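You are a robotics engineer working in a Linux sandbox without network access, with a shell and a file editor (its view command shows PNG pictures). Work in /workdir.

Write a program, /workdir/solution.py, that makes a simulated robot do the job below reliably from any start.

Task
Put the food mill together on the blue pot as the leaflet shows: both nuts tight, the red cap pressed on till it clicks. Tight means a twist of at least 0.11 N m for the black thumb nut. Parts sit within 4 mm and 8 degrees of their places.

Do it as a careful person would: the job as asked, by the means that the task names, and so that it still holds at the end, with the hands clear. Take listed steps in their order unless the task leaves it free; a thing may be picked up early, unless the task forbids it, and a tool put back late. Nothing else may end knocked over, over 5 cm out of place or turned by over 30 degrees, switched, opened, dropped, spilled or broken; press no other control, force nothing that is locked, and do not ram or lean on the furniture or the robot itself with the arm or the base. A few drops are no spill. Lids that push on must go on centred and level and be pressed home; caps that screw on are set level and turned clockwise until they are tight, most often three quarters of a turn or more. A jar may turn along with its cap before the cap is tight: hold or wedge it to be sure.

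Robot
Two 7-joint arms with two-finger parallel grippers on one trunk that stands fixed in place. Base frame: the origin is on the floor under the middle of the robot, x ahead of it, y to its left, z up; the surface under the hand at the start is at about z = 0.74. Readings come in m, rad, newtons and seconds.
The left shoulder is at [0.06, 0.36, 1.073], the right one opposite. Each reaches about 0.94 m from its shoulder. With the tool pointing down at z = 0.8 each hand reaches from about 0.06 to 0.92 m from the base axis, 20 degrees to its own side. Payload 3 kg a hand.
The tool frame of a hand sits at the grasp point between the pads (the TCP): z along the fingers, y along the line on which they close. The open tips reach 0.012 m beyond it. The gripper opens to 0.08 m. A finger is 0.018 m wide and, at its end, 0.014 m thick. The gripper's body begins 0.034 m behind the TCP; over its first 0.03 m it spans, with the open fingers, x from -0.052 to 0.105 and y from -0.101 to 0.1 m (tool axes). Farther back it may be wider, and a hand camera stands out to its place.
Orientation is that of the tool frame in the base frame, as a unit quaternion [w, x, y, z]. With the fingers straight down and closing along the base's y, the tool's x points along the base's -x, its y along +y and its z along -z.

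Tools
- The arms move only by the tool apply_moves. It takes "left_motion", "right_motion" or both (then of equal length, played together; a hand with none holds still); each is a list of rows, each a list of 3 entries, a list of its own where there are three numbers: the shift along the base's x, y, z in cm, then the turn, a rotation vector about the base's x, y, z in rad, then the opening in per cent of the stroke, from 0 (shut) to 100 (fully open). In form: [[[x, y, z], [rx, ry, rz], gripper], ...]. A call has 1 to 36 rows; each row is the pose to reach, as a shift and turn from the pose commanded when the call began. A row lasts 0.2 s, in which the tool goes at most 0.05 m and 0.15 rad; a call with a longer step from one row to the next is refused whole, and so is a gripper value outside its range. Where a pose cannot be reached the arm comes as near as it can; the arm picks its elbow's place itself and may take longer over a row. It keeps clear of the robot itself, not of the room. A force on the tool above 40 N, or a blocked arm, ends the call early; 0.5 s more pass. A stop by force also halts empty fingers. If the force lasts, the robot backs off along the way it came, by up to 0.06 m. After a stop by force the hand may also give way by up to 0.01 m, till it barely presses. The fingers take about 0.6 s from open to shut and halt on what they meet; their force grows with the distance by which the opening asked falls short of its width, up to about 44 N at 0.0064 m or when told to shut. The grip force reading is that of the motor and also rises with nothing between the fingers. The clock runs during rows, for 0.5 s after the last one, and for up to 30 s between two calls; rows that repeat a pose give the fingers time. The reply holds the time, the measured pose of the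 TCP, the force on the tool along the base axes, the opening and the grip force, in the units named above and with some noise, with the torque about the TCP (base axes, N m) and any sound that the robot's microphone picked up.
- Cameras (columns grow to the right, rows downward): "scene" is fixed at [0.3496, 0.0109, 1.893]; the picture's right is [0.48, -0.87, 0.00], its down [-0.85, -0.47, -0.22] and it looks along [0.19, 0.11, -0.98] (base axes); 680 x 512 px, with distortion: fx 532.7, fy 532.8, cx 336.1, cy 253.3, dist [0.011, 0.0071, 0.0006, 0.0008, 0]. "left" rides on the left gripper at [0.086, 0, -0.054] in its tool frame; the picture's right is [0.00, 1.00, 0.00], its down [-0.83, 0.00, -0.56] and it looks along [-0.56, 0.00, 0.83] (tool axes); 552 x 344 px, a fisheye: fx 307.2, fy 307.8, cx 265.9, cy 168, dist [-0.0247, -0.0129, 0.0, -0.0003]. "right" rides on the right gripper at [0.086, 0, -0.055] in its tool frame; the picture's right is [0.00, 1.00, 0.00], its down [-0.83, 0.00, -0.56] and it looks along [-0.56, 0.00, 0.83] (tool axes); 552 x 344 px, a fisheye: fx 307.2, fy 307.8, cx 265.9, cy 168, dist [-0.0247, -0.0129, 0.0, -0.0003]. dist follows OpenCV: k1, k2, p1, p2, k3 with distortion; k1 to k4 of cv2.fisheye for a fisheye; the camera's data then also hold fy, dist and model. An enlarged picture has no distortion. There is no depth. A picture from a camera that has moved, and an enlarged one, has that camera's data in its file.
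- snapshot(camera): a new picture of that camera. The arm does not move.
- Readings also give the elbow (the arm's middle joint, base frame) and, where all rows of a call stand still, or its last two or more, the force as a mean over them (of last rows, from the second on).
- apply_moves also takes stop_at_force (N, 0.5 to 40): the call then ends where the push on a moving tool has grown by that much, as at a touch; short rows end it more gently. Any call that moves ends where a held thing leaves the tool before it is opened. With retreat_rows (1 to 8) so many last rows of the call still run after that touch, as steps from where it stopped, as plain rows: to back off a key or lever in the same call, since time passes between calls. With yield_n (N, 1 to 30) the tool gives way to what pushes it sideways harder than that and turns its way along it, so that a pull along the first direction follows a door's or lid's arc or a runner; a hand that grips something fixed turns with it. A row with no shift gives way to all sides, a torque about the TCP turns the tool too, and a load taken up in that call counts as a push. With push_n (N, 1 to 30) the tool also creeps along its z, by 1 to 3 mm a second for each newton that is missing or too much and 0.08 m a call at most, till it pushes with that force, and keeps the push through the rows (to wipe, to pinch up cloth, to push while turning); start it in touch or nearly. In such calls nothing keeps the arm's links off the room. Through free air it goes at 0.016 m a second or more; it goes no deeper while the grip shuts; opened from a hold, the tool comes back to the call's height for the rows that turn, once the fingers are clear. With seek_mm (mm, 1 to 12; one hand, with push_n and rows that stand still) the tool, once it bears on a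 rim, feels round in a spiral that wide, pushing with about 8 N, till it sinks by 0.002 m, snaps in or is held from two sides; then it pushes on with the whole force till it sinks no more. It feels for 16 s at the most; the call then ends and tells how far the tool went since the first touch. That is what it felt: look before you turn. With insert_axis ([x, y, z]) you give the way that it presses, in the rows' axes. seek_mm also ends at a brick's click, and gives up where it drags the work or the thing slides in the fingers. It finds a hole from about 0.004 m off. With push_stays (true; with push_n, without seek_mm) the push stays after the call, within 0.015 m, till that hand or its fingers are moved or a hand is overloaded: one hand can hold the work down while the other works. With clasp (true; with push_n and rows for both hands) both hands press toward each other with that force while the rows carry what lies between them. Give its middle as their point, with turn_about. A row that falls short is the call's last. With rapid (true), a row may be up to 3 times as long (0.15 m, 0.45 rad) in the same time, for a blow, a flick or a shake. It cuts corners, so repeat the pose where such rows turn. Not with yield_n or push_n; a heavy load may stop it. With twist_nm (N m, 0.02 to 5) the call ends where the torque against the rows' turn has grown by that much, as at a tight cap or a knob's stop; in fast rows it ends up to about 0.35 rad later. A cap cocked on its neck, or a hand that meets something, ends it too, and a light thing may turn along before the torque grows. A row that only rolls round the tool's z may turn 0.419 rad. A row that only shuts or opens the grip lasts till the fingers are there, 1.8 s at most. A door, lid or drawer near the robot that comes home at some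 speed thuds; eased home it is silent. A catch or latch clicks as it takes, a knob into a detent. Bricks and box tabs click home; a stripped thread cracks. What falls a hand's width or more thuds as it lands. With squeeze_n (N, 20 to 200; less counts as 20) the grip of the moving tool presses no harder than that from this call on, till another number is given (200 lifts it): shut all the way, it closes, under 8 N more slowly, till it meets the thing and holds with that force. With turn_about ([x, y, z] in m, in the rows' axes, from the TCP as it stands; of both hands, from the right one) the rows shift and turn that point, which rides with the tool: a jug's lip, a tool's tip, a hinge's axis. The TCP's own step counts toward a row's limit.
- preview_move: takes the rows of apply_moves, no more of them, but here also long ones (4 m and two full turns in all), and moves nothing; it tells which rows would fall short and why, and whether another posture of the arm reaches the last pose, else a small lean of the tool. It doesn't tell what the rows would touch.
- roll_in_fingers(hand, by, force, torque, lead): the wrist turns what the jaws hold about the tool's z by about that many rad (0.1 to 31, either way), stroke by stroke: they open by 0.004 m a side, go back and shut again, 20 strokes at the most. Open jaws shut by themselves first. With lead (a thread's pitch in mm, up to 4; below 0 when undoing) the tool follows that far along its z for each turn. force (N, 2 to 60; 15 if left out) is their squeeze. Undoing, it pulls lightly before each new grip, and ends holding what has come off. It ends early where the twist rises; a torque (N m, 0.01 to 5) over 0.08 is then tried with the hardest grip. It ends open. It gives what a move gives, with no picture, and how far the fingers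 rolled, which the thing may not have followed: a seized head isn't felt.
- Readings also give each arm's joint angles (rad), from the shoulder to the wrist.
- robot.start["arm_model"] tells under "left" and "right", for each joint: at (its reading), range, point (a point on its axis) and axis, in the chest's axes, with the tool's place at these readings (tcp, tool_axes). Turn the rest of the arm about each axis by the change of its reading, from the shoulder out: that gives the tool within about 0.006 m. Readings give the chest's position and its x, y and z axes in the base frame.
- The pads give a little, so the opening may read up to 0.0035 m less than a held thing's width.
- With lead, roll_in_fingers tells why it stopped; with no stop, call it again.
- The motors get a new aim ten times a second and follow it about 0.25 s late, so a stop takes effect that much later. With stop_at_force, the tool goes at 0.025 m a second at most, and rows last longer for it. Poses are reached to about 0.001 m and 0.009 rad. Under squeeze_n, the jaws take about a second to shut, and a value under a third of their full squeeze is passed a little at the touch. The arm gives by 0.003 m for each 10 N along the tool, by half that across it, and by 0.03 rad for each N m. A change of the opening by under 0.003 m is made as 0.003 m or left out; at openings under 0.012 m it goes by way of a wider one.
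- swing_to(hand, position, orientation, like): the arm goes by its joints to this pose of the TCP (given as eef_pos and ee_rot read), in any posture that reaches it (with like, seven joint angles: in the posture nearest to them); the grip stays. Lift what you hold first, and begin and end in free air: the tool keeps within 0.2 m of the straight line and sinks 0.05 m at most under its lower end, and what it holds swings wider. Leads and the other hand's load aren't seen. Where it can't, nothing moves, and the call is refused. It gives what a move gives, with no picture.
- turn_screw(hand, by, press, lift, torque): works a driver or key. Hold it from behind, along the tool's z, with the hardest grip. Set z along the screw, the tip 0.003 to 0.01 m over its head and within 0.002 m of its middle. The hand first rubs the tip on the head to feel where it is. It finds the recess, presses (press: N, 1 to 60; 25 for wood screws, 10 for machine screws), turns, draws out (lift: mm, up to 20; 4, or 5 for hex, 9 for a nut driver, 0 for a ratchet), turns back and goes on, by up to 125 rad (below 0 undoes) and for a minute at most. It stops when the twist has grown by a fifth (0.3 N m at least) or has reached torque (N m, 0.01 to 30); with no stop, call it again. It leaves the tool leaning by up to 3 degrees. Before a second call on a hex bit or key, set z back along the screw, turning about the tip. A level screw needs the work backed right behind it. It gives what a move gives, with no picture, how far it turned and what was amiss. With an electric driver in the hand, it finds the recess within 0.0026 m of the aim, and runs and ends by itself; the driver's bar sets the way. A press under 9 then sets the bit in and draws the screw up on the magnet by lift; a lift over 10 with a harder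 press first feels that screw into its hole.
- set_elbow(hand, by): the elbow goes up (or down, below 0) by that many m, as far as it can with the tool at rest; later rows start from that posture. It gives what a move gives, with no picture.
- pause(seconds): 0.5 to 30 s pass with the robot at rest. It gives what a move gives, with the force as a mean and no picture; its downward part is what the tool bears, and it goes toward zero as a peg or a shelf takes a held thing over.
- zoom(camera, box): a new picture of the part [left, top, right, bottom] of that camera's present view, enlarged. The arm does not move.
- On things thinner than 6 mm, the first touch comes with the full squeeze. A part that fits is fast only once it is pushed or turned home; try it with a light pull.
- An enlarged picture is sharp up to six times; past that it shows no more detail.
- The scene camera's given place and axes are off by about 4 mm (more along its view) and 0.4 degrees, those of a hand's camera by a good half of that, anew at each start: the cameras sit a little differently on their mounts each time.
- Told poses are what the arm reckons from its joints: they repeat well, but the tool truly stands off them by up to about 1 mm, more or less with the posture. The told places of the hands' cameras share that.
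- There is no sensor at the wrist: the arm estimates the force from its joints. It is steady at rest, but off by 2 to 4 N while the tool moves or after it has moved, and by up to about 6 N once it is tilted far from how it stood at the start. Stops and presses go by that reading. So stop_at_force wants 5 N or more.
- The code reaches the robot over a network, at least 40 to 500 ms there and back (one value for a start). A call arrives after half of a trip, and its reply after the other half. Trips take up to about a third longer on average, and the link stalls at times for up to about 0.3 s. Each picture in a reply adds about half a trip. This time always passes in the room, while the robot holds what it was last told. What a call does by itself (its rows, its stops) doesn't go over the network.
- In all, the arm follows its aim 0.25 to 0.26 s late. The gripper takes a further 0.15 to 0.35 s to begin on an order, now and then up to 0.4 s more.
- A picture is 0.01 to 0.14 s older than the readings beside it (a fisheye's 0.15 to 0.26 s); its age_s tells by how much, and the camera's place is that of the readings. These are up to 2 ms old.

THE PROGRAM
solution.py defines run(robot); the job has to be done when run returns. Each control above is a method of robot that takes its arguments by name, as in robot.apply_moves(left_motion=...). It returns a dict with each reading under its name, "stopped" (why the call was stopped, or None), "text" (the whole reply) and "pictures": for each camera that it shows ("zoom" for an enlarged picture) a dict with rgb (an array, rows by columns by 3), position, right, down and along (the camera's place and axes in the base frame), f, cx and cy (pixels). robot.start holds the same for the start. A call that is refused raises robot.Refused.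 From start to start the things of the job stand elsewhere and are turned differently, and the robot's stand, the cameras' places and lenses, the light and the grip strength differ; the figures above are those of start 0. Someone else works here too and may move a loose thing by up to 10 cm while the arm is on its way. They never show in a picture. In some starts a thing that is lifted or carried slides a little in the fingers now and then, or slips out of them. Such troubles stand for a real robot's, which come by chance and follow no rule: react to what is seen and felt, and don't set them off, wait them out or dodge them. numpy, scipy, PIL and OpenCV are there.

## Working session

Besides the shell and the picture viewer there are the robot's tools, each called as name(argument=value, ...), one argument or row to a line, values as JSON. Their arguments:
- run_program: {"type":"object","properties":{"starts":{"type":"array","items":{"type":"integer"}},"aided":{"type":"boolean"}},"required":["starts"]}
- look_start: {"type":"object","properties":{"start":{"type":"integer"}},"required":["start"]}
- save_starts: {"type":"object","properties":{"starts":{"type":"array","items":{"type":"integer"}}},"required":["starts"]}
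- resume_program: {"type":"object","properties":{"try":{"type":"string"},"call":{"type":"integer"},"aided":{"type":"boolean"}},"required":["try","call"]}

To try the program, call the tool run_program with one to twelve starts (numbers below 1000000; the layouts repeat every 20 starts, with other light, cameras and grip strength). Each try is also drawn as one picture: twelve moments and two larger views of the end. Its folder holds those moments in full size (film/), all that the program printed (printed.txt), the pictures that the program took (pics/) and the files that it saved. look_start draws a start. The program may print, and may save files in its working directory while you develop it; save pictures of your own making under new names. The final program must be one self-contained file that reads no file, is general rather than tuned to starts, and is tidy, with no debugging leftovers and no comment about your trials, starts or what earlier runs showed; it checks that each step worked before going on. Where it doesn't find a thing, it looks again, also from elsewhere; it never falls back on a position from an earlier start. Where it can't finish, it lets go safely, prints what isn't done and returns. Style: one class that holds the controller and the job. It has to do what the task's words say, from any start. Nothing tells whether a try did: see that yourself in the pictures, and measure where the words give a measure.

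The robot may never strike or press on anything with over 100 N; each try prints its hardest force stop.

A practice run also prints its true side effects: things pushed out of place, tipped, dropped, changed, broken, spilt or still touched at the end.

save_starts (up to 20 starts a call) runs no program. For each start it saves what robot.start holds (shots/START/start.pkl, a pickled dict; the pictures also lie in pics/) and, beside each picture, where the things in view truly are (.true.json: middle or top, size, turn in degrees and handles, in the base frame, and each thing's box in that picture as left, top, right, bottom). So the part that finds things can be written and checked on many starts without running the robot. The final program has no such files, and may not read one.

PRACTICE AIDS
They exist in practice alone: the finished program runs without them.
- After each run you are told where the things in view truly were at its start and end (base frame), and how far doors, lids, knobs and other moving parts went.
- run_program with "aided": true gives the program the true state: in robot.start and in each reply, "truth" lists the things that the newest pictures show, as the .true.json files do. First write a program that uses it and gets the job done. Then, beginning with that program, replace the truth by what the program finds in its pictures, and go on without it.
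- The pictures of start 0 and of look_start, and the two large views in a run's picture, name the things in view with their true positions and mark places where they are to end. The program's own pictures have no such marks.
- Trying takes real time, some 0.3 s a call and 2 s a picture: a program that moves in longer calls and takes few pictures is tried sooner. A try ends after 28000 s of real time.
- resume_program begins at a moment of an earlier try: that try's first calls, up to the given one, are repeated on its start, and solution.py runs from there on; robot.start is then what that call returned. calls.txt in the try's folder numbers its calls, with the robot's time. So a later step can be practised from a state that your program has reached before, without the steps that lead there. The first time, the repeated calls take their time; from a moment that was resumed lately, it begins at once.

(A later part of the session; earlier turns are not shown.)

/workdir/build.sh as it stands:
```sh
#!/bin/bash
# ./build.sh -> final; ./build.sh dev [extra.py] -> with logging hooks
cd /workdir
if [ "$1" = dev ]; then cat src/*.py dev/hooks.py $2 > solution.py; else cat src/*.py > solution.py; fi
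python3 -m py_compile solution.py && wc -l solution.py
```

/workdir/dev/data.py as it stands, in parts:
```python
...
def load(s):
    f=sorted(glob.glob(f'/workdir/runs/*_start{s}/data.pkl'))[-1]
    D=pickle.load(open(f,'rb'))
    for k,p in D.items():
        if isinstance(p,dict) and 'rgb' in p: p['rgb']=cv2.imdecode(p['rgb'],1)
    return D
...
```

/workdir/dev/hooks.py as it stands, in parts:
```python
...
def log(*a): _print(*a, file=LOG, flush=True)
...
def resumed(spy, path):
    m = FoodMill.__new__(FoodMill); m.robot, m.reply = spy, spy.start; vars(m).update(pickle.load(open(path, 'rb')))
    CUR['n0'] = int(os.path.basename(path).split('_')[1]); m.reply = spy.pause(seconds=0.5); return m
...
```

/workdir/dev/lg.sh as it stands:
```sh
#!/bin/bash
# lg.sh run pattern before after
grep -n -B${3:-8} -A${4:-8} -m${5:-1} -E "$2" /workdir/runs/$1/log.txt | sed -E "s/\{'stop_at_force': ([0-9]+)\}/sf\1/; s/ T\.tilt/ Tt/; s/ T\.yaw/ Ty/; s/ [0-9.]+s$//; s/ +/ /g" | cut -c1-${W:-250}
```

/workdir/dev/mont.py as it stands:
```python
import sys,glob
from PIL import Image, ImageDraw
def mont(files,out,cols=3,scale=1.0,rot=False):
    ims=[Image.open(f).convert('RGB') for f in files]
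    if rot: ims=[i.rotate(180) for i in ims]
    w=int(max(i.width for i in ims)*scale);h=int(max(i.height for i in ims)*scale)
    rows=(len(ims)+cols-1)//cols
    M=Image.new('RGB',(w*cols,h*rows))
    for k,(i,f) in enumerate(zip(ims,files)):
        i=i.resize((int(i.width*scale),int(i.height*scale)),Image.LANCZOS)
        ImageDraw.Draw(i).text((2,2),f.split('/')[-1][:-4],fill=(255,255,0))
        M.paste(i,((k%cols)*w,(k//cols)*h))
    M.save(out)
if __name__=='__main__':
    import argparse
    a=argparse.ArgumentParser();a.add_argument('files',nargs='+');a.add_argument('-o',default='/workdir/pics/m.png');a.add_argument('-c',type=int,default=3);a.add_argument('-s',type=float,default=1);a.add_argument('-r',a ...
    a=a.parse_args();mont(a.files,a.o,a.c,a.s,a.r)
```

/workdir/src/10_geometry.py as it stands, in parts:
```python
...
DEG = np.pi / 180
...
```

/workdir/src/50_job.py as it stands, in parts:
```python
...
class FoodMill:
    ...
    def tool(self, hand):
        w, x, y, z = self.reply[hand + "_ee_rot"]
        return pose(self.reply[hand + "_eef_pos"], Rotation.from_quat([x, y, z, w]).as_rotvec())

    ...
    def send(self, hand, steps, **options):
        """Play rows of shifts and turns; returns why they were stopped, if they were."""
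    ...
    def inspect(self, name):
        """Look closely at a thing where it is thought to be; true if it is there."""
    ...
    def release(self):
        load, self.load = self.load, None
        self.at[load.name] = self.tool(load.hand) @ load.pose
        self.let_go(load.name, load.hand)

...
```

```bash
cd /workdir && grep -n -i -E "force|heard|reach" runs/018_start*/log.txt | grep -v stop_at_force | cut -c1-330 | head -20;  grep -n -E "heard" runs/018_start*/log.txt | cut -c1-200; dev/lg.sh 018_start0 'install.*nut 2' 14 22; python3 dev/mont.py runs/018_start7/fit07[78]*.jpg runs/018_start7/fit08[134]*.jpg  runs/018_start5/fit11[47]*.jpg runs/018_start6/fit052*.jpg -c 4 -s 0.8
```

```text
runs/018_start4/log.txt:81:    #174 t=243.4 r [636.8 195.4 949.9] w 0.0192 F [0.0, 0.0, -0.1] M [0.03, 0.0, -0.01]  right hand out of reach, approached as far as the arm can: row 2 (row 2: the arm is stretched; short by 0.01 m and 0.0 rad)
runs/018_start4/log.txt:96:    #191 t=273.4 r [639.6 197.1 949.6] w 0.019 F [-0.5, -0.4, 1.3] M [0.2, -0.01, 0.01]  right hand out of reach, approached as far as the arm can: row 2 (row 2: the arm is stretched; short by 0.007 m and 0.0 rad)
runs/018_start5/log.txt:266:    #469 t=806.1 l [675.5 261.6 909.1] w 0.055 F [-0.2, 0.1, 2.2] M [-0.12, -0.03, 0.14]  heard: thud
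runs/018_start5/log.txt:266:    #469 t=806.1 l [675.5 261.6 909.1] w 0.055 F [-0.2, 0.1, 2.2] M [-0.12, -0.03, 0.14]  heard: thud
200- #534 t=921.6 r [ 604.6 -405.1 754.8] w 0.0388 F [-1.9, 1.7, -2.1] M [-0.36, -0.02, 0.12] sf8 
201-line_up #536 t=924.7 cpu=73 -3.142 J [[-1.199, -0.475, 0.44], [0.04, 0.599, -0.059]]
202- fit78 #539 nut q=0.95 at [679.2 193.4 909.4] moved [-0.2 -0.3 -0.1] tilt 0.4 yaw 179.7 err [ 0.3 -0.6 -0.6] Tt 0 Ty 150.0
203- fit79 #540 bar q=0.82 at [602.9 146. 859.3] moved [-0. 0.2 1. ] tilt 0.2 yaw 52.9 err [ 0.9 -1. -0.7] Tt 0 Ty -127.0
204- fit80 #541 stud q=0.91 at [662.1 222.9 867.4] moved [-0. -1.4 0.3] tilt 0.2 yaw 52.9 
205- fit81 #543 bar q=0.71 at [603.2 146.1 859.7] moved [0.2 0. 0.4] tilt 0.2 yaw 52.8 err [ 1.2 -0.9 -0.3] Tt 0 Ty -127.0
206- fit82 #544 stud q=0.77 at [662.7 222.9 868. ] moved [ 0.6 -0. 0.6] tilt 0.2 yaw 52.9 
207- fit83 #546 nut q=0.94 at [662.3 223.3 895.5] moved [-0. -0.1 -0.1] tilt 0.3 yaw -179.8 err [ 0.3 -0.7 -0.5] Tt 0 Ty 150.0
208- fit84 #547 bar q=0.70 at [603.2 146.1 859.7] moved [-0. 0.1 0. ] tilt 0.2 yaw 52.7 err [ 1.2 -0.9 -0.3] Tt 0 Ty -127.0
209- fit85 #548 stud q=0.66 at [662.7 222.9 868. ] moved [0. 0. 0.] tilt 0.2 yaw 52.9 
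210-insert #548 t=938.6 cpu=75 -3.142
211- #551 t=946.7 r [658.9 220.3 890.5] w 0.023 F [-1.0, 1.0, 0.8] M [-0.24, -0.08, 0.12] sf6 
212-release #551 t=946.7 cpu=75
213- fit86 #557 nut q=0.77 at [661.5 223.2 873.1] moved [-1.2 0.7 -1.7] tilt 0.6 yaw -179.9 err [-0.4 0.2 -0.9] Tt 0 Ty 150.0
214:install #557 t=960.9 cpu=75 nut 2 J [[-0.634, 0.48, 0.96], [-0.853, -0.433, 0.113]]
215- fit87 #560 nut q=0.72 at [498.9 -93.9 747.9] moved [0.9 0.1 3.9] tilt 1.0 yaw 12.2 err [-0.1 -0.8 -0.1] Tt 0 Ty 73.0
216- fit88 #560 nut q=0.75 at [499.2 -93.6 747.3] moved [1.2 0.4 3.3] tilt 0.4 yaw 12.3 err [ 0.2 -0.6 -0.7] Tt 0 Ty 73.0
217- fit89 #560 nut q=0.57 at [497.3 -94.7 767.8] moved [-0.7 -0.7 7.8] tilt 169.1 yaw 87.1 err [-0.5 -0.9 3.9] Tt 0 Ty 73.0
218- fit90 #560 nut q=0.61 at [490.4 -98. 762.1] moved [ 0.4 -4. 7.1] tilt 112.3 yaw 42.0 err [-2. -1.7 3. ] Tt 0 Ty 73.0
219- fit91 #560 nut q=0.61 at [490.1 -98.9 762.3] moved [-2.2 0.8 7.3] tilt 109.3 yaw 18.0 err [-2.4 -2.1 3.6] Tt 0 Ty 73.0
220- fit92 #560 nut q=0.53 at [ 498.9 -101.5 759.2] moved [0.9 0.5 4.2] tilt 116.9 yaw 76.7 err [ 1.7 -1.6 -0.4] Tt 0 Ty 73.0
221- fit93 #560 nut q=0.52 at [506.8 -92.3 747.6] moved [ 3.2 7.4 -7.4] tilt 91.3 yaw 132.1 err [ 2.5 6.7 -8.6] Tt 0 Ty 73.0
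222- fit94 #560 nut q=0.57 at [507.3 -89.4 754.4] moved [ 1.3 4.6 -0.6] tilt 68.0 yaw -168.3 err [1.7 0.2 1.4] Tt 0 Ty 73.0
223- fit95 #560 nut q=0.55 at [511.6 -86. 756.7] moved [8. 2.3 1.7] tilt 66.2 yaw -136.9 err [6.4 3.2 3.9] Tt 0 Ty 73.0
224- fit96 #560 nut q=0.58 at [502.3 -87.5 750.6] moved [ 4.3 -1.5 -4.4] tilt 88.9 yaw -63.3 err [ 6.8 -1.7 -5.3] Tt 0 Ty 73.0
225- fit97 #560 nut q=0.50 at [492.8 -87.9 761.7] moved [0.4 0.5 6.7] tilt 114.7 yaw -22.9 err [-0.6 0.5 2.4] Tt 0 Ty 73.0
226-plan_fitting #560 t=969.2 cpu=77 nut 2
227- -> left pitch/yaw at pick [ -6.5 -10.1 0. ] -33 goal -30
228-pick #560 t=969.2 cpu=78 nut 2 left
229- fit98 #563 nut q=0.77 at [498.3 -93.3 747.9] moved [-0.6 0.6 0. ] tilt 0.5 yaw 12.7 err [-0.6 -0.4 -0.1] Tt 0 Ty 73.0
230- #565 t=986.8 l [499.6 -94.9 764.1] w 0.039 F [-1.1, -1.2, 1.3] M [-0.02, -0.19, 0.04] sf8 
231-line_up #567 t=989.9 cpu=79 -0.524 J [[-1.536, -0.873, 2.361], [-0.892, -0.433, 0.152]]
232- fit99 #569 nut q=0.90 at [578.2 75.8 911.1] moved [-0.6 -0.7 0.3] tilt 0.4 yaw -29.8 err [ 0.2 -1.2 0.1] Tt 0 Ty 30.0
233- fit100 #570 bar q=0.97 at [602. 146.5 859.8] moved [-1.2 0.4 0.1] tilt 0.2 yaw 53.0 err [-0. -0.5 -0.2] Tt 0 Ty -127.0
234- fit101 #571 stud q=0.78 at [543.3 66.8 867.9] moved [ 0.3 -1.3 0.3] tilt 0.2 yaw 53.0 
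235- fit102 #573 bar q=0.97 at [602.1 146.6 859.7] moved [ 0.1 0.1 -0.2] tilt 0.1 yaw 52.9 err [ 0.1 -0.4 -0.3] Tt 0 Ty -127.0
236- fit103 #574 stud q=0.71 at [543.3 67.1 867.9] moved [ 0. 0.2 -0. ] tilt 0.2 yaw 53.0 
```

View /workdir/pics/m.png

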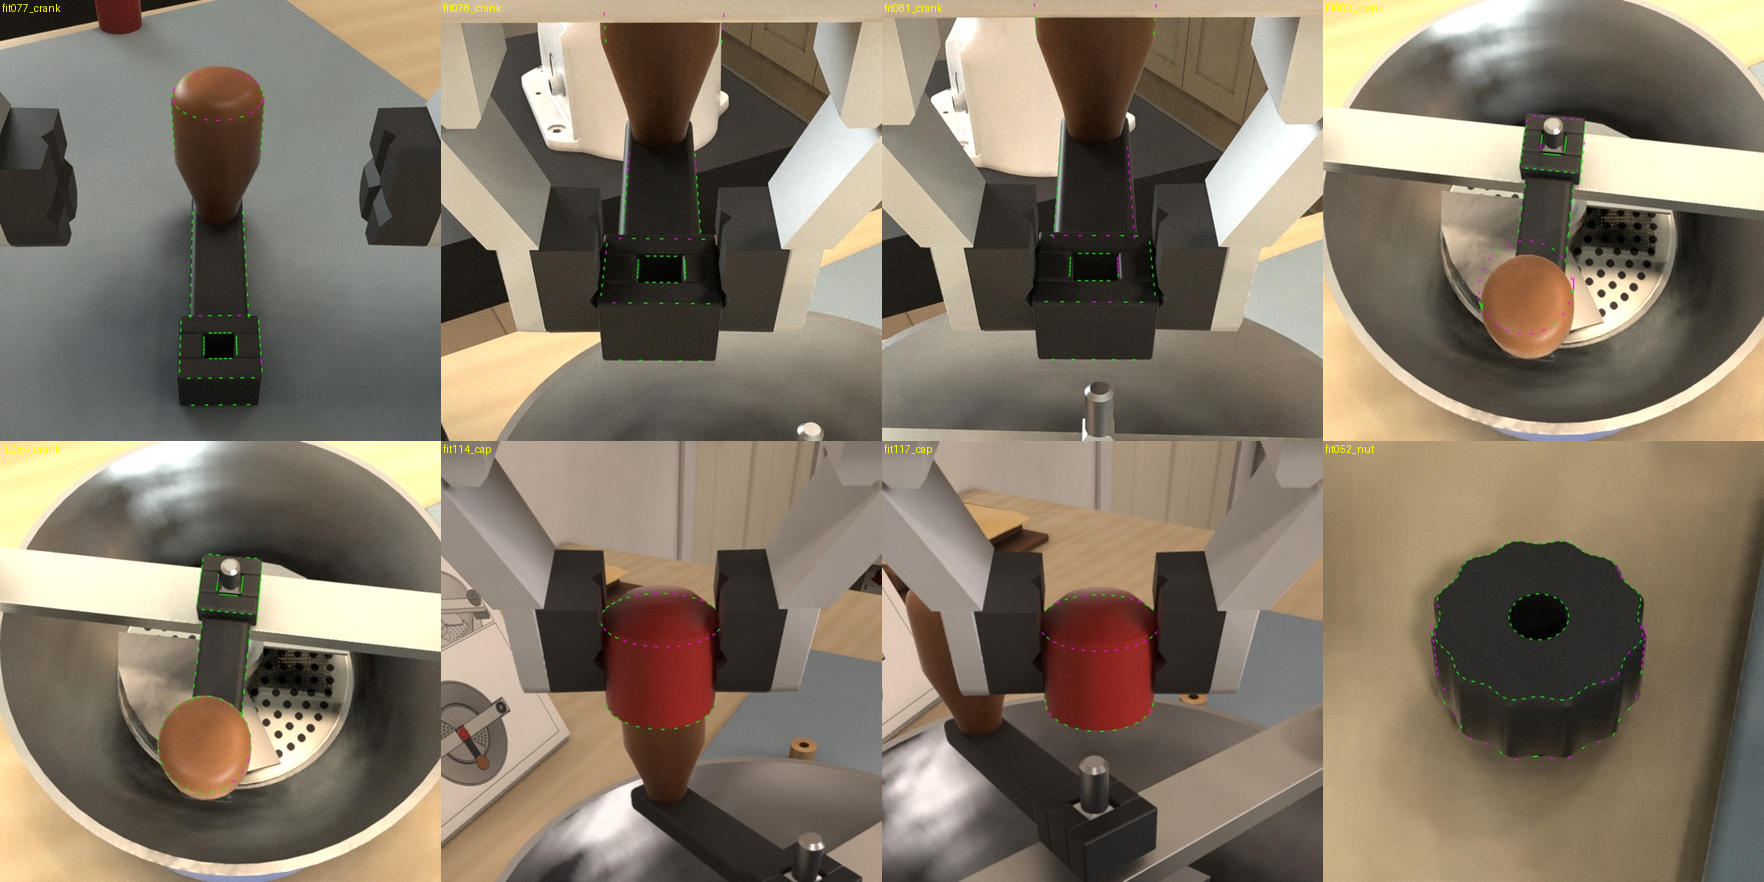

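```bash
cd /workdir && ls runs/018_start0/*.pkl runs/018_start4/*.pkl | grep state | tr '\n' ' '; for s in 0 1 4 5 6 7; do awk '/^install/{n=$5 $6} /^insert/{if(c)printf "%s:%d ",m,c; c=0; m=n; on=1} /^release|^!!/{on=0} on&&/stop_at_force/{c++} END{printf "%s:%d\n",m,c}' runs/018_start$s/log.txt; done; grep -h "crank q" runs/018_start[045]/log.txt | cut -c1-200; cat > /tmp/x.py <<'EOF'
VERBOSE = True
def dev_main(spy):
    m = resumed(spy, '/workdir/runs/018_start0/state_355_insert.pkl')
    hand = 'right'; T = m.tool(hand)
    foot = (T @ m.load.pose)[:3, 3] - T[:3, 3]
    ang = np.arange(1, 25) * 2 * np.pi / 10
    amp = 2.5 * DEG * np.minimum(1, np.minimum(np.arange(1, 25), np.arange(23, -1, -1)) / 2)
    m.send(hand, [(np.zeros(3), a * np.array([np.cos(t), np.sin(t), 0])) for a, t in zip(amp, ang)], push_n=5, turn_about=foot.tolist())
    log(m.reply['text'])
    m.release(); m.inspect('bar')
EOF
./build.sh dev /tmp/x.py
```

```text
runs/018_start0/state_234_install.pkl runs/018_start0/state_275_line_up.pkl runs/018_start0/state_286_insert.pkl runs/018_start0/state_296_install.pkl runs/018_start0/state_305_line_up.pkl runs/018_start0/state_316_insert.pkl runs/018_start0/state_330_install.pkl runs/018_start0/state_341_line_up.pkl runs/018_start0/state_355_insert.pkl runs/018_start0/state_38_install.pkl runs/018_start0/state_409_install.pkl runs/018_start0/state_417_line_up.pkl runs/018_start0/state_431_insert.pkl runs/018_start0/state_46_line_up.pkl runs/018_start0/state_483_install.pkl runs/018_start0/state_491_line_up.pkl runs/018_start0/state_505_insert.pkl runs/018_start0/state_528_install.pkl runs/018_start0/state_536_line_up.pkl runs/018_start0/state_548_insert.pkl runs/018_start0/state_54_insert.pkl runs/018_start0/state_557_install.pkl runs/018_start0/state_567_line_up.pkl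 runs/018_start0/state_578_insert.pkl runs/018_start0/state_587_install.pkl runs/018_start0/state_596_line_up.pkl runs/018_start0/state_607_insert.pkl runs/018_start0/state_616_install.pkl runs/018_start0/state_625_line_up.pkl runs/018_start0/state_636_insert.pkl runs/018_start0/state_63_install.pkl runs/018_start0/state_72_line_up.pkl runs/018_start0/state_80_insert.pkl runs/018_start0/state_88_install.pkl runs/018_start4/state_115_line_up.pkl runs/018_start4/state_123_insert.pkl runs/018_start4/state_132_install.pkl runs/018_start4/state_140_line_up.pkl runs/018_start4/state_151_insert.pkl runs/018_start4/state_160_install.pkl runs/018_start4/state_169_line_up.pkl runs/018_start4/state_178_install.pkl runs/018_start4/state_186_line_up.pkl runs/018_start4/state_197_insert.pkl runs/018_start4/state_203_install.pkl runs/018_start4/state_212_line_up.pkl runs/018_start4/state_226_insert.pkl runs/018_start4/state_233_install.pkl runs/018_start4/state_241_line_up.pkl runs/018_start4/state_252_insert.pkl runs/018_start4/state_258_install.pkl runs/018_start4/state_266_line_up.pkl runs/018_start4/state_277_insert.pkl runs/018_start4/state_286_install.pkl runs/018_start4/state_294_line_up.pkl runs/018_start4/state_305_insert.pkl runs/018_start4/state_319_install.pkl runs/018_start4/state_329_line_up.pkl runs/018_start4/state_340_insert.pkl runs/018_start4/state_38_install.pkl runs/018_start4/state_46_line_up.pkl runs/018_start4/state_54_insert.pkl runs/018_start4/state_63_install.pkl runs/018_start4/state_68_install.pkl hopperJ:1 discJ:1 paddleJ:1 sleeveJ:3 barJ:11 barJ:11 barJ:4 nut1:1 nut2:1 crankJ:1 capJ:1
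hopperJ:1 discJ:1 paddleJ:1 sleeveJ:1
hopperJ:1 discJ:1 paddleJ:1 sleeveJ:1 barJ:1 nut1:1 nut2:1 crankJ:2 capJ:1
hopperJ:2 discJ:1 paddleJ:1 sleeveJ:1 barJ:11 barJ:11 barJ:3 nut1:1 nut2:1 crankJ:1 capJ:1
hopperJ:1 discJ:1 paddleJ:1 sleeveJ:2 barJ:1
hopperJ:1 discJ:1 paddleJ:1 sleeveJ:1 barJ:4 nut1:1 nut2:1 crankJ:1 crankJ:1 crankJ:1 crankJ:1 crankJ:1 crankJ:1 crankJ:1 crankJ:1 crankJ:1 crankJ:1 crankJ:1 crankJ:1 crankJ:1 crankJ:1 crankJ:3 crankJ:2 crankJ:1 crankJ:1
  fit108 #589 crank q=0.91 at [ 569.9 -193.1  747.5] moved [ 1.9  0.9 -0.5] tilt 0.4 yaw 103.0 err [-0.5 -0.  -0.6] T.tilt 0 T.yaw 103.0 0.1s
  fit109 #592 crank q=0.85 at [ 570.8 -194.6  748.4] moved [ 1.  -1.4  0.8] tilt 0.2 yaw 102.5 err [ 0.6 -1.4  0.3] T.tilt 0 T.yaw 103.0 0.1s
  fit110 #598 crank q=0.77 at [582.6 118.7 922.2] moved [-0.1  1.  -1.1] tilt 2.0 yaw 143.5 err [ 0.7 -0.1 -1.8] T.tilt 0 T.yaw 144.0 0.1s
  fit113 #605 crank q=0.83 at [604.  145.8 909.3] moved [ 0.  -0.5 -0.1] tilt 1.5 yaw 142.2 err [-0.2 -0.5 -2.4] T.tilt 2 T.yaw 143.0 0.1s
  fit115 #616 crank q=0.88 at [602.1 146.8 871.6] moved [-1.5  0.7  2.3] tilt 3.9 yaw 143.9 err [-0.4 -1.5  2.5] T.tilt 6 T.yaw 143.0 0.1s
  fit81 #288 crank q=0.87 at [ 505.2 -134.7  748.3] moved [ 1.2 -0.7  0.3] tilt 0.4 yaw -90.0 err [0.1 0.7 0.4] T.tilt 0 T.yaw -90.0 0.1s
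  fit82 #290 crank q=0.86 at [ 505.1 -134.4  747.9] moved [-0.1  0.3 -0.4] tilt 0.3 yaw -89.9 err [ 0.2  0.8 -0.2] T.tilt 0 T.yaw -90.0 0.1s
  fit83 #296 crank q=0.77 at [633.8 215.3 921.5] moved [ 2.5 -1.4 -1.7] tilt 1.5 yaw -30.4 err [ 2.  -0.8 -1.8] T.tilt 0 T.yaw -30.0 0.1s
  fit86 #303 crank q=0.77 at [613.8 187.1 907.8] moved [ 0.1  0.1 -0. ] tilt 0.9 yaw -29.9 err [ 1.6 -1.5 -2.4] T.tilt 1 T.yaw -30.0 0.1s
  fit88 #319 crank q=0.82 at [616.  186.7 867.2] moved [ 1.4 -0.2 -0.7] tilt 1.9 yaw -30.2 err [ 0.5  0.  -0.8] T.tilt 6 T.yaw -30.0 0.2s
  fit102 #408 crank q=0.83 at [ 643.7 -128.1  748.7] moved [-0.3  1.9  0.7] tilt 0.1 yaw 107.9 err [-0.2  0.3  0.6] T.tilt 0 T.yaw 108.0 0.1s
  fit103 #411 crank q=0.85 at [ 643.9 -129.1  748.6] moved [ 0.2 -1.  -0.1] tilt 0.1 yaw 107.8 err [ 0.2 -0.7  0.6] T.tilt 0 T.yaw 108.0 0.1s
  fit104 #421 crank q=0.90 at [580.   -0.5 748.6] moved [-0.2 -0.7  0.1] tilt 0.7 yaw -0.7 err [-0.5 -0.9  1. ] T.tilt 0 T.yaw 0.0 0.1s
  fit105 #425 crank q=0.77 at [579.3  -0.2 747.9] moved [-0.7  0.3 -0.7] tilt 0.6 yaw -0.2 err [-1.2 -0.3  0.2] T.tilt 0 T.yaw 0.0 0.1s
  fit106 #431 crank q=0.72 at [691.4 293.5 922.1] moved [ 2.3 -1.2 -1.3] tilt 1.1 yaw -24.6 err [ 1.7 -0.2 -1.1] T.tilt 0 T.yaw -25.0 0.1s
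  fit109 #438 crank q=0.67 at [672.4 263.7 908.9] moved [-2.   1.   0.9] tilt 3.1 yaw -23.2 err [ 0.6 -0.6 -1.5] T.tilt 1 T.yaw -24.0 0.1s
  fit111 #447 crank q=0.81 at [675.9 262.  867. ] moved [ 1.6 -0.5 -2.1] tilt 1.7 yaw -24.9 err [-0.5  0.6 -0.9] T.tilt 6 T.yaw -24.0 0.2s
1325 solution.py
```

resume_program(
  try="018_start0",
  call=379,
  aided=true,
)

```text
start 0: the program ran to its end; ended at 673 s after 6 calls; force stops 0; side effects: none; picture: runs/019_start0/film.png
truly, at the start (base frame, m): blue enamel pot middle [0.603, 0.143, 0.78], turned 178.0 degrees; mill hopper middle [0.636, 0.442, 0.788], turned 72.0 degrees; sieve disc middle [0.608, -0.299, 0.754], turned -3.0 degrees; mill paddle middle [0.61, 0.016, 0.786], turned -84.0 degrees; spacer sleeve middle [0.449, 0.217, 0.754], turned 34.0 degrees; cross bar middle [0.396, 0.274, 0.744], turned -88.0 degrees; mill crank middle [0.564, -0.165, 0.771], turned 103.0 degrees; black thumb nut middle [0.601, -0.408, 0.748], turned -14.0 degrees; black thumb nut middle [0.499, -0.093, 0.756], turned 73.0 degrees; red spindle cap middle [0.458, -0.013, 0.757], turned -59.0 degrees; hopper board middle [0.591, 0.406, 0.744], turned -89.0 degrees; paddle board middle [0.59, -0.142, 0.752], turned -89.0 degrees
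truly, at the end (base frame, m): blue enamel pot middle [0.603, 0.143, 0.78], turned 178.0 degrees; mill hopper middle [0.603, 0.143, 0.841], turned 53.0 degrees; sieve disc middle [0.603, 0.145, 0.812], turned 27.0 degrees; mill paddle middle [0.604, 0.145, 0.85], turned 52.0 degrees; spacer sleeve middle [0.604, 0.145, 0.845], turned -11.0 degrees; cross bar middle [0.603, 0.143, 0.873], turned -127.0 degrees; mill crank middle [0.564, -0.165, 0.771], turned 103.0 degrees; black thumb nut middle [0.601, -0.408, 0.748], turned -14.0 degrees; black thumb nut middle [0.499, -0.093, 0.756], turned 73.0 degrees; red spindle cap middle [0.458, -0.013, 0.757], turned -59.0 degrees; hopper board middle [0.591, 0.406, 0.744], turned -89.0 degrees; food mill leaflet middle [0.961, 0.135, 0.873], turned -97.0 degrees; paddle board middle [0.59, -0.142, 0.752], turned -89.0 degrees
end t=672.1 calls=6 cpu=1 real=20
```

```bash
cd /workdir && cut -c1-300 runs/019_start0/log.txt
```

```text
    #1 t=661.0 l [ 360.1  629.5 1059.7] w 0.08 F [0.1, -3.0, -0.4] M [0.22, -0.02, -0.25] {'seconds': 0.5} 
    #2 t=666.7 r [604.7 143.6 882.5] w 0.0219 F [-1.9, -0.4, 5.0] M [-0.22, 0.13, 0.0] {'push_n': 5, 'turn_about': [-1.0710615893860798e-05, -0.0002976606324731901, -0.01397322437004933]} 
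t: 666.7
left_eef_pos: [0.3599, 0.6295, 1.0598]
left_ee_rot: [0.004, 0.001, 1.0, 0.0]
left_ft_force: [-0.2, -2.4, -0.3]
left_ft_torque: [0.16, -0.02, -0.27]
left_gripper_width: 0.08
left_finger_force: 0.1
left_joint angles: [-1.204, -0.476, 0.445, 2.541, 0.236, 1.045, -0.925]
left_elbow: [0.0652, 0.2739, 1.3881]
right_eef_pos: [0.6047, 0.1436, 0.8825]
right_ee_rot: [-0.002, -0.443, 0.896, 0.001]
right_ft_force: [-1.9, -0.4, 5.0]
right_ft_torque: [-0.22, 0.13, 0.0]
right_gripper_width: 0.0219
right_finger_force: 43.5
right_joint angles: [0.517, 0.846, 0.321, 1.319, -0.276, 1.021, -0.037]
right_elbow: [0.298, -0.195, 1.224]
right joints allow a turn about the tool's z of: [2.443, -3.84]
chest position: [-0.0, -0.0, 1.0731]
chest axes: [[1.0, 0.0, 0.0001], [0.0, 1.0, 0.0001], [-0.0001, -0.0001, 1.0]]
release #2 t=666.7 cpu=0
    #3 t=668.6 r [604.7 143.5 882.5] w 0.0578 F [-0.2, 1.1, -0.1] M [-0.18, 0.12, 0.03]  
    #4 t=670.0 r [604.9 143.7 924.1] w 0.0578 F [-0.4, 1.0, -1.9] M [-0.14, 0.06, -0.12]  
    #5 t=672.1 r [ 604.6  143.5 1075. ] w 0.0798 F [-1.0, 2.1, -1.2] M [-0.15, -0.15, 0.04]  
  fit1 #6 bar q=1.00 at [603.3 142.4 869.4] moved [-1.3 -1.   0.9] tilt 4.1 yaw 52.6 err [ 0.2 -0.9  0.4] T.tilt 5 T.yaw -127.0 0.2s
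!! end t=672.1 calls=6 cpu=1 real=20
```

```bash
cd /workdir && ls && wc -l src/* dev/* && cat build.sh
```

```text
__pycache__
build.sh
dev
old
pics
runs
shots
solution.py
src
start0
summ.py
    84 src/10_geometry.py
   199 src/20_models.py
   182 src/30_vision.py
   113 src/35_survey.py
    56 src/40_arms.py
    81 src/45_steps.py
   526 src/50_job.py
   116 dev/base.py
    36 dev/cal.py
    78 dev/coll.py
    16 dev/data.py
    69 dev/dims.py
    15 dev/e1.py
    23 dev/e2.py
    43 dev/e3.py
    33 dev/e4.py
    27 dev/e5.py
    16 dev/e6.py
    14 dev/e7.py
    54 dev/fing.py
    74 dev/hooks.py
     3 dev/lg.sh
    14 dev/meas.py
    17 dev/mont.py
    10 dev/mounts.pkl
    28 dev/mounts2.pkl
     9 dev/t1.py
    11 dev/t10.py
    11 dev/t11.py
    15 dev/t12.py
     6 dev/t2.py
    18 dev/t20.py
    17 dev/t3.py
    14 dev/t4.py
    13 dev/t5.py
     8 dev/t6.py
    13 dev/t7.py
    11 dev/t8.py
    12 dev/t9.py
    27 dev/v.py
  2112 total
#!/bin/bash
# ./build.sh -> final; ./build.sh dev [extra.py] -> with logging hooks
cd /workdir
if [ "$1" = dev ]; then cat src/*.py dev/hooks.py $2 > solution.py; else cat src/*.py > solution.py; fi
python3 -m py_compile solution.py && wc -l solution.py
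```

```bash
cd /workdir && cat src/10_geometry.py src/20_models.py
```

```text
"""Put the food mill together on the blue pot, in the order of the leaflet.

Every part is found by fitting a wire model of it to the edges in the hand
cameras' pictures: on the table, again in the fingers, and once more in its
place. Poses are 4 x 4 matrices in the base frame; lengths are in metres.
"""
from types import SimpleNamespace

import cv2
import numpy as np
from scipy.spatial.transform import Rotation

MM = 0.001
DEG = np.pi / 180
UP = np.array([0.0, 0.0, 1.0])
TOOL_DOWN = np.diag([-1.0, 1.0, -1.0, 1.0])


# ---------------------------------------------------------------- geometry

def pose(position=(0, 0, 0), turn=(0, 0, 0)):
    """The pose at a position, turned by a rotation vector."""
    matrix = np.eye(4)
    matrix[:3, :3] = Rotation.from_rotvec(turn).as_matrix()
    matrix[:3, 3] = position
    return matrix


def shift(x=0.0, y=0.0, z=0.0):
    return pose((x, y, z))


def spin(angle):
    return pose(turn=(0, 0, angle))


def pitch(angle):
    return pose(turn=(0, angle, 0))


def inverse(matrix):
    return np.linalg.inv(matrix)


def carry(matrix, points):
    return np.asarray(points) @ matrix[:3, :3].T + matrix[:3, 3]


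def rotvec(matrix):
    return Rotation.from_matrix(matrix[:3, :3]).as_rotvec()


def wrap(angle, period=2 * np.pi):
    return (angle + period / 2) % period - period / 2


def length(vector):
    return np.linalg.norm(vector, axis=-1)


def tilt_of(matrix):
    return np.arccos(np.clip(matrix[2, 2], -1, 1))


def swing_and_yaw(matrix):
    """Split an orientation into a turn about the vertical and the lean that follows it."""
    axis = np.cross(UP, matrix[:3, 2])
    lean = axis / max(length(axis), 1e-9) * tilt_of(matrix)
    level = pose(turn=-lean) @ matrix
    return lean, np.arctan2(level[1, 0], level[0, 0])


def yaw_of(matrix):
    return swing_and_yaw(matrix)[1]


def levelled(matrix):
    return pose(matrix[:3, 3], (0, 0, yaw_of(matrix)))


def apart(a, b):
    """Horizontal distance between two poses."""
    return length(a[:2, 3] - b[:2, 3])


# ------------------------------------------------------------------ shapes
# Shapes are written in millimetres, with z up from the part's foot. An edge
# sample holds a point, the edge's direction and, for the outline of a round
# wall, its signed radius (the point then lies on the axis).

def curve(points):
    points = np.asarray(points, float)
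    along = np.diff(points, axis=0)
    middle = (points[1:] + points[:-1]) / 2
    return np.c_[middle * MM, along / length(along)[:, None], np.zeros(len(along))]


def line(a, b, count):
    return curve(np.linspace(a, b, count + 1))


def circle(radius, z, count, x=0.0):
    angle = np.linspace(0, 2 * np.pi, count, endpoint=False)
    cos, sin, zero = np.cos(angle), np.sin(angle), np.zeros(count)
    return np.c_[(x + radius * cos) * MM, radius * sin * MM, zero + z * MM, -sin, cos, zero, zero]


def wall(radius, z0, z1, count, x=0.0):
    axis = line((x, 0, z0), (x, 0, z1), count)
    return np.vstack([axis + [0, 0, 0, 0, 0, 0, side * radius * MM] for side in (-1, 1)])


def rectangle(x0, x1, half, z, along, across):
    """A level rectangle, left open at its corners."""
    return np.vstack([line((x0 + 1, y, z), (x1 - 1, y, z), along) for y in (-half, half)]
                     + [line((x, 1 - half, z), (x, half - 1, z), across) for x in (x0, x1)])


def twofold(edges):
    return np.vstack([edges, edges * [-1, -1, 1, -1, -1, 1, 1]])


def ring(z0, z1, outer, inner=-99.0, x=0.0):
    """A round solid; a radius may be a pair, for its lower and its upper end."""
    return "ring", np.r_[z0, z1, np.broadcast_to(outer, 2), np.broadcast_to(inner, 2), x] * MM


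def box(x0, x1, y0, y1, z0, z1):
    return "box", np.array([[x0, y0, z0], [x1, y1, z1]]) * MM


def blades(radius, high, low):
    """Two blades, each winding down from one height to the other over a third of a turn."""
    return "blades", np.array([radius, high, low]) * MM


def gap(solids, points):
    """How far points lie outside a set of solids (below zero inside)."""
    nearest = np.full(points.shape[:-1], np.inf)
    for form, size in solids:
        if form == "box":
            outside = np.maximum(size[0] - points, points - size[1]).max(-1)
        elif form == "blades":
            radius = np.hypot(points[..., 0], points[..., 1])
            turn = wrap(np.arctan2(points[..., 1], points[..., 0]) - 60 * DEG, np.pi) / (60 * DEG)
            above = points[..., 2] - np.interp(turn, (-1, 1), size[1:])
            outside = np.maximum.reduce([radius - size[0], (np.abs(turn) - 1) * radius, np.abs(above + MM) - MM])
        else:
            z0, z1, outer0, outer1, inner0, inner1, x = size
            z = points[..., 2]
            part = np.clip((z - z0) / (z1 - z0), 0, 1)
            radius = np.hypot(points[..., 0] - x, points[..., 1])
            outside = np.maximum.reduce([z0 - z, z - z1, radius - outer0 - part * (outer1 - outer0),
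                                         inner0 + part * (inner1 - inner0) - radius])
        nearest = np.minimum(nearest, outside)
    return nearest


def skin(solids, step):
    """Points spread over the surfaces of solids."""
    def steps(low, high):
        return np.linspace(low, high, int(np.ceil((high - low) / step)) + 1)

    clouds = []
    for form, size in solids:
        if form == "box":
            grid = np.stack(np.meshgrid(*map(steps, size[0], size[1])), -1).reshape(-1, 3)
            clouds.append(grid[gap([(form, size)], grid) > -1e-6])
            continue
        if form == "blades":
            radius, turn = (grid.ravel() for grid in np.meshgrid(steps(0, size[0]), np.linspace(0, 120 * DEG, 25)))
            blade = np.c_[radius * np.cos(turn), radius * np.sin(turn), np.interp(turn, (0, 120 * DEG), size[1:])]
            clouds += [blade, blade * [-1, -1, 1]]
            continue
        z0, z1, outer0, outer1, inner0, inner1, x = size
        for z in steps(z0, z1):
            outer, inner = (np.interp(z, (z0, z1), ends) for ends in ((outer0, outer1), (inner0, inner1)))
            for radius in steps(max(inner, 0), outer) if z == z1 else [outer]:
                angle = steps(0, 2 * np.pi * radius) / max(radius, 1e-9)
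                clouds.append(np.c_[x + radius * np.cos(angle), radius * np.sin(angle), np.full(len(angle), z)])
    return np.vstack(clouds)


def shape(edges, solids, period=0.0, step=4 * MM):
    """Edges to fit, and solids that hide them and take up room.

    The shape looks the same after a turn by period about z (0: after any turn).
    """
    cloud = skin(solids, step)
    low, high = cloud.min(0), cloud.max(0)
    middle = (low + high) / 2
    return SimpleNamespace(edges=np.vstack(edges), groups=edges, solids=solids, cloud=cloud, period=period,
                           middle=middle, height=high[2], radius=length(cloud - middle).max())


def blade_edges():
    turn = np.linspace(0, 120 * DEG, 25)
    rim = np.c_[45.2 * np.cos(turn), 45.2 * np.sin(turn), np.linspace(22.0, 2.2, 25)]
    spokes = [line(end * [0.3, 0.3, 1], end, 10) for end in (rim[0], rim[-1])]
    return [twofold(edge) for edge in [curve(rim)] + spokes]


def knurl(z):
    turn = np.linspace(0, 2 * np.pi, 73)
    radius = 11.35 + 0.43 * np.cos(12 * turn)
    return curve(np.c_[radius * np.cos(turn), radius * np.sin(turn), np.full(73, z)])


SHAPES = {
    "pot": shape(
        [circle(75, 80, 72), circle(72, 80, 72), wall(75, 10, 76, 10)],
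        [ring(0, 80, 75, 72), ring(0, 3, 75)]),
    "hopper": shape(
        [circle(86.6, 60.2, 72), circle(83.5, 60.2, 72), circle(43.1, 3, 36),
         twofold(line((112, -12, 59.6), (112, 12, 59.6), 6)),
         twofold(np.vstack([line((90, y, 59.6), (110, y, 59.6), 5) for y in (-13.8, 13.8)])),
         twofold(wall(3, 62, 79, 6, x=98.1))],
        [ring(3, 60, (53, 86.6), (50, 83.5)), ring(0, 3, 53, 43.1), ring(20, 23, 80, 62),
         box(86, 111.8, -13.6, 13.6, 50, 59.6), box(-111.8, -86, -13.6, 13.6, 50, 59.6),
         ring(60, 81, 3, x=98.1), ring(60, 81, 3, x=-98.1)], np.pi),
    "disc": shape(
        [circle(48.5, 3, 72), circle(9, 18, 28), circle(3.45, 18, 20), wall(9, 6, 17, 4)],
        [ring(0, 3, 48.5), ring(3, 18, 9, 3.45)]),
    "paddle": shape(
        blade_edges() + [circle(12.5, 24, 24), wall(12.5, 14, 23, 3), wall(5, 26, 61, 14), wall(3, 75, 84, 6),
                         circle(2, 86.2, 10),
                         twofold(np.vstack([line((3.55, y, 63), (3.55, y, 72), 4) for y in (-3.55, 3.55)]))],
        [ring(0, 13, 3), ring(13, 24, 12.5), ring(24, 62, 5), box(-3.55, 3.55, -3.55, 3.55, 62, 74),
         ring(74, 86, 3), blades(45, 21.8, 2)], np.pi),
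    "sleeve": shape(
        [circle(10, 28, 36), circle(5.5, 28, 24), wall(10, 2, 26, 10), circle(10, 0, 24), circle(5.5, 0, 16)],
        [ring(0, 28, 10, 5.5)]),
    "bar": shape(
        [rectangle(-112, 112, 11, 8, 44, 6), circle(5.55, 8, 20), twofold(circle(3.5, 8, 14, x=98.1))],
        [box(-112, 112, -11, 11, 0, 8)], np.pi),
    "stud": shape(
        [wall(3, 1, 10.5, 10), circle(2.1, 13, 16), circle(3, 0.1, 16)],
        [ring(0, 11, 3), ring(11, 13, (3, 2.1))]),
    "nut": shape(
        [knurl(16), circle(3.3, 16, 20), wall(11.9, 5, 15, 8), knurl(4.5)[::2],
         circle(8, 0, 28), wall(8, 0.5, 4, 2), circle(3.3, 0, 20)],
        [ring(4.5, 16, 11.2, 3.3), ring(0, 4.5, 8, 3.3)], 30 * DEG),
    "crank": shape(
        [rectangle(-9.75, 9.75, 9.75, 12, 7, 7), rectangle(-4, 4, 4, 12, 5, 5),
         rectangle(-9.75, 9.75, 9.75, 0.4, 5, 5),
         np.vstack([line((12, y, 7.2), (58, y, 7.2), 12) for y in (-7.75, 7.75)]),
         np.vstack([line((12, y, 1.6), (58, y, 1.6), 8) for y in (-7.75, 7.75)]),
         wall(11.85, 28, 41, 6, x=55.7), circle(11.5, 43.3, 24, x=55.7)],
        [box(-9.75, 9.75, -9.75, 9.75, 0, 12), box(9.75, 64, -7.7, 7.7, 1.6, 7.2),
         ring(7, 26, (5, 11.5), x=55.7), ring(26, 43.3, 11.4, x=55.7), ring(43.3, 46, (11, 7), x=55.7)], 2 * np.pi),
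    "cap": shape(
        [circle(10, 14.8, 36), wall(10, 1, 14, 8), circle(10, 0, 28)],
        [ring(0, 14.8, 10), ring(14.8, 18, (10, 2))]),
    "bush": shape(
        [circle(9, 16, 28), circle(3.5, 16, 20)],
        [ring(0, 16, 9, 3.5)]),
    "leaflet": shape(
        [line((1, -205, 2), (1, 205, 2), 30)] + [line((6, y, 6), (62, y, 86), 20) for y in (-210, 210)],
        [box(0.7 * z, 0.7 * z + 12, -210, 210, z, z + 12) for z in range(0, 265, 12)], 2 * np.pi, 12 * MM),
}


def finger_shape(opening):
    """The edges of both finger tips in the tool frame, to find the camera's mount by."""
    ends = [((8.0, 1.5, 10.4), (8.05, 8.7, 10.5)), ((8.3, 9.9, 10.3), (8.3, 13.6, 10.3)),
            ((8.9, 9.45, 9.6), (9.1, 9.35, -5.0)), ((8.95, 1.7, -5.4), (9.05, 8.6, -5.5)),
            ((-8.15, 0.7, -5.6), (-8.0, 7.2, -5.85)), ((8.0, 8.0, -5.9), (-7.4, 8.0, -5.9)),
            ((8.85, 14.3, 9.2), (8.9, 14.4, -5.0))]
    edges = np.vstack([line(a, b, int(length(np.subtract(a, b)))) for a, b in ends]) + [0, opening / 2, 0, 0, 0, 0, 0]
    edges = np.vstack([edges, edges * [1, -1, 1, 1, -1, 1, 1]])
    return SimpleNamespace(edges=edges, solids=[], cloud=edges[:, :3], middle=np.zeros(3), radius=0.01)


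def finger_solids(opening):
    inner, solids = opening / MM / 2, []
    for y0, y1, z0, z1 in ((0, 15, -6.5, 12), (8, 21, -15, -6.5), (12, 27, -26, -15), (10, 27, -34, -26)):
        solids += [box(-9.5, 9.5, inner + y0, inner + y1, z0, z1), box(-9.5, 9.5, -inner - y1, -inner - y0, z0, z1)]
    return solids


HAND_BODY = [box(-40, 40, -108, 108, -125, -34), box(-58, 111, -34, 34, -125, -34), ring(-260, -100, 60)]
HAND_CORNERS = np.array([(x, side * y, -34) for x, y in ((-52, 28), (105, 28), (-34, 102), (34, 102))
                         for side in (-1, 1)]) * MM
```

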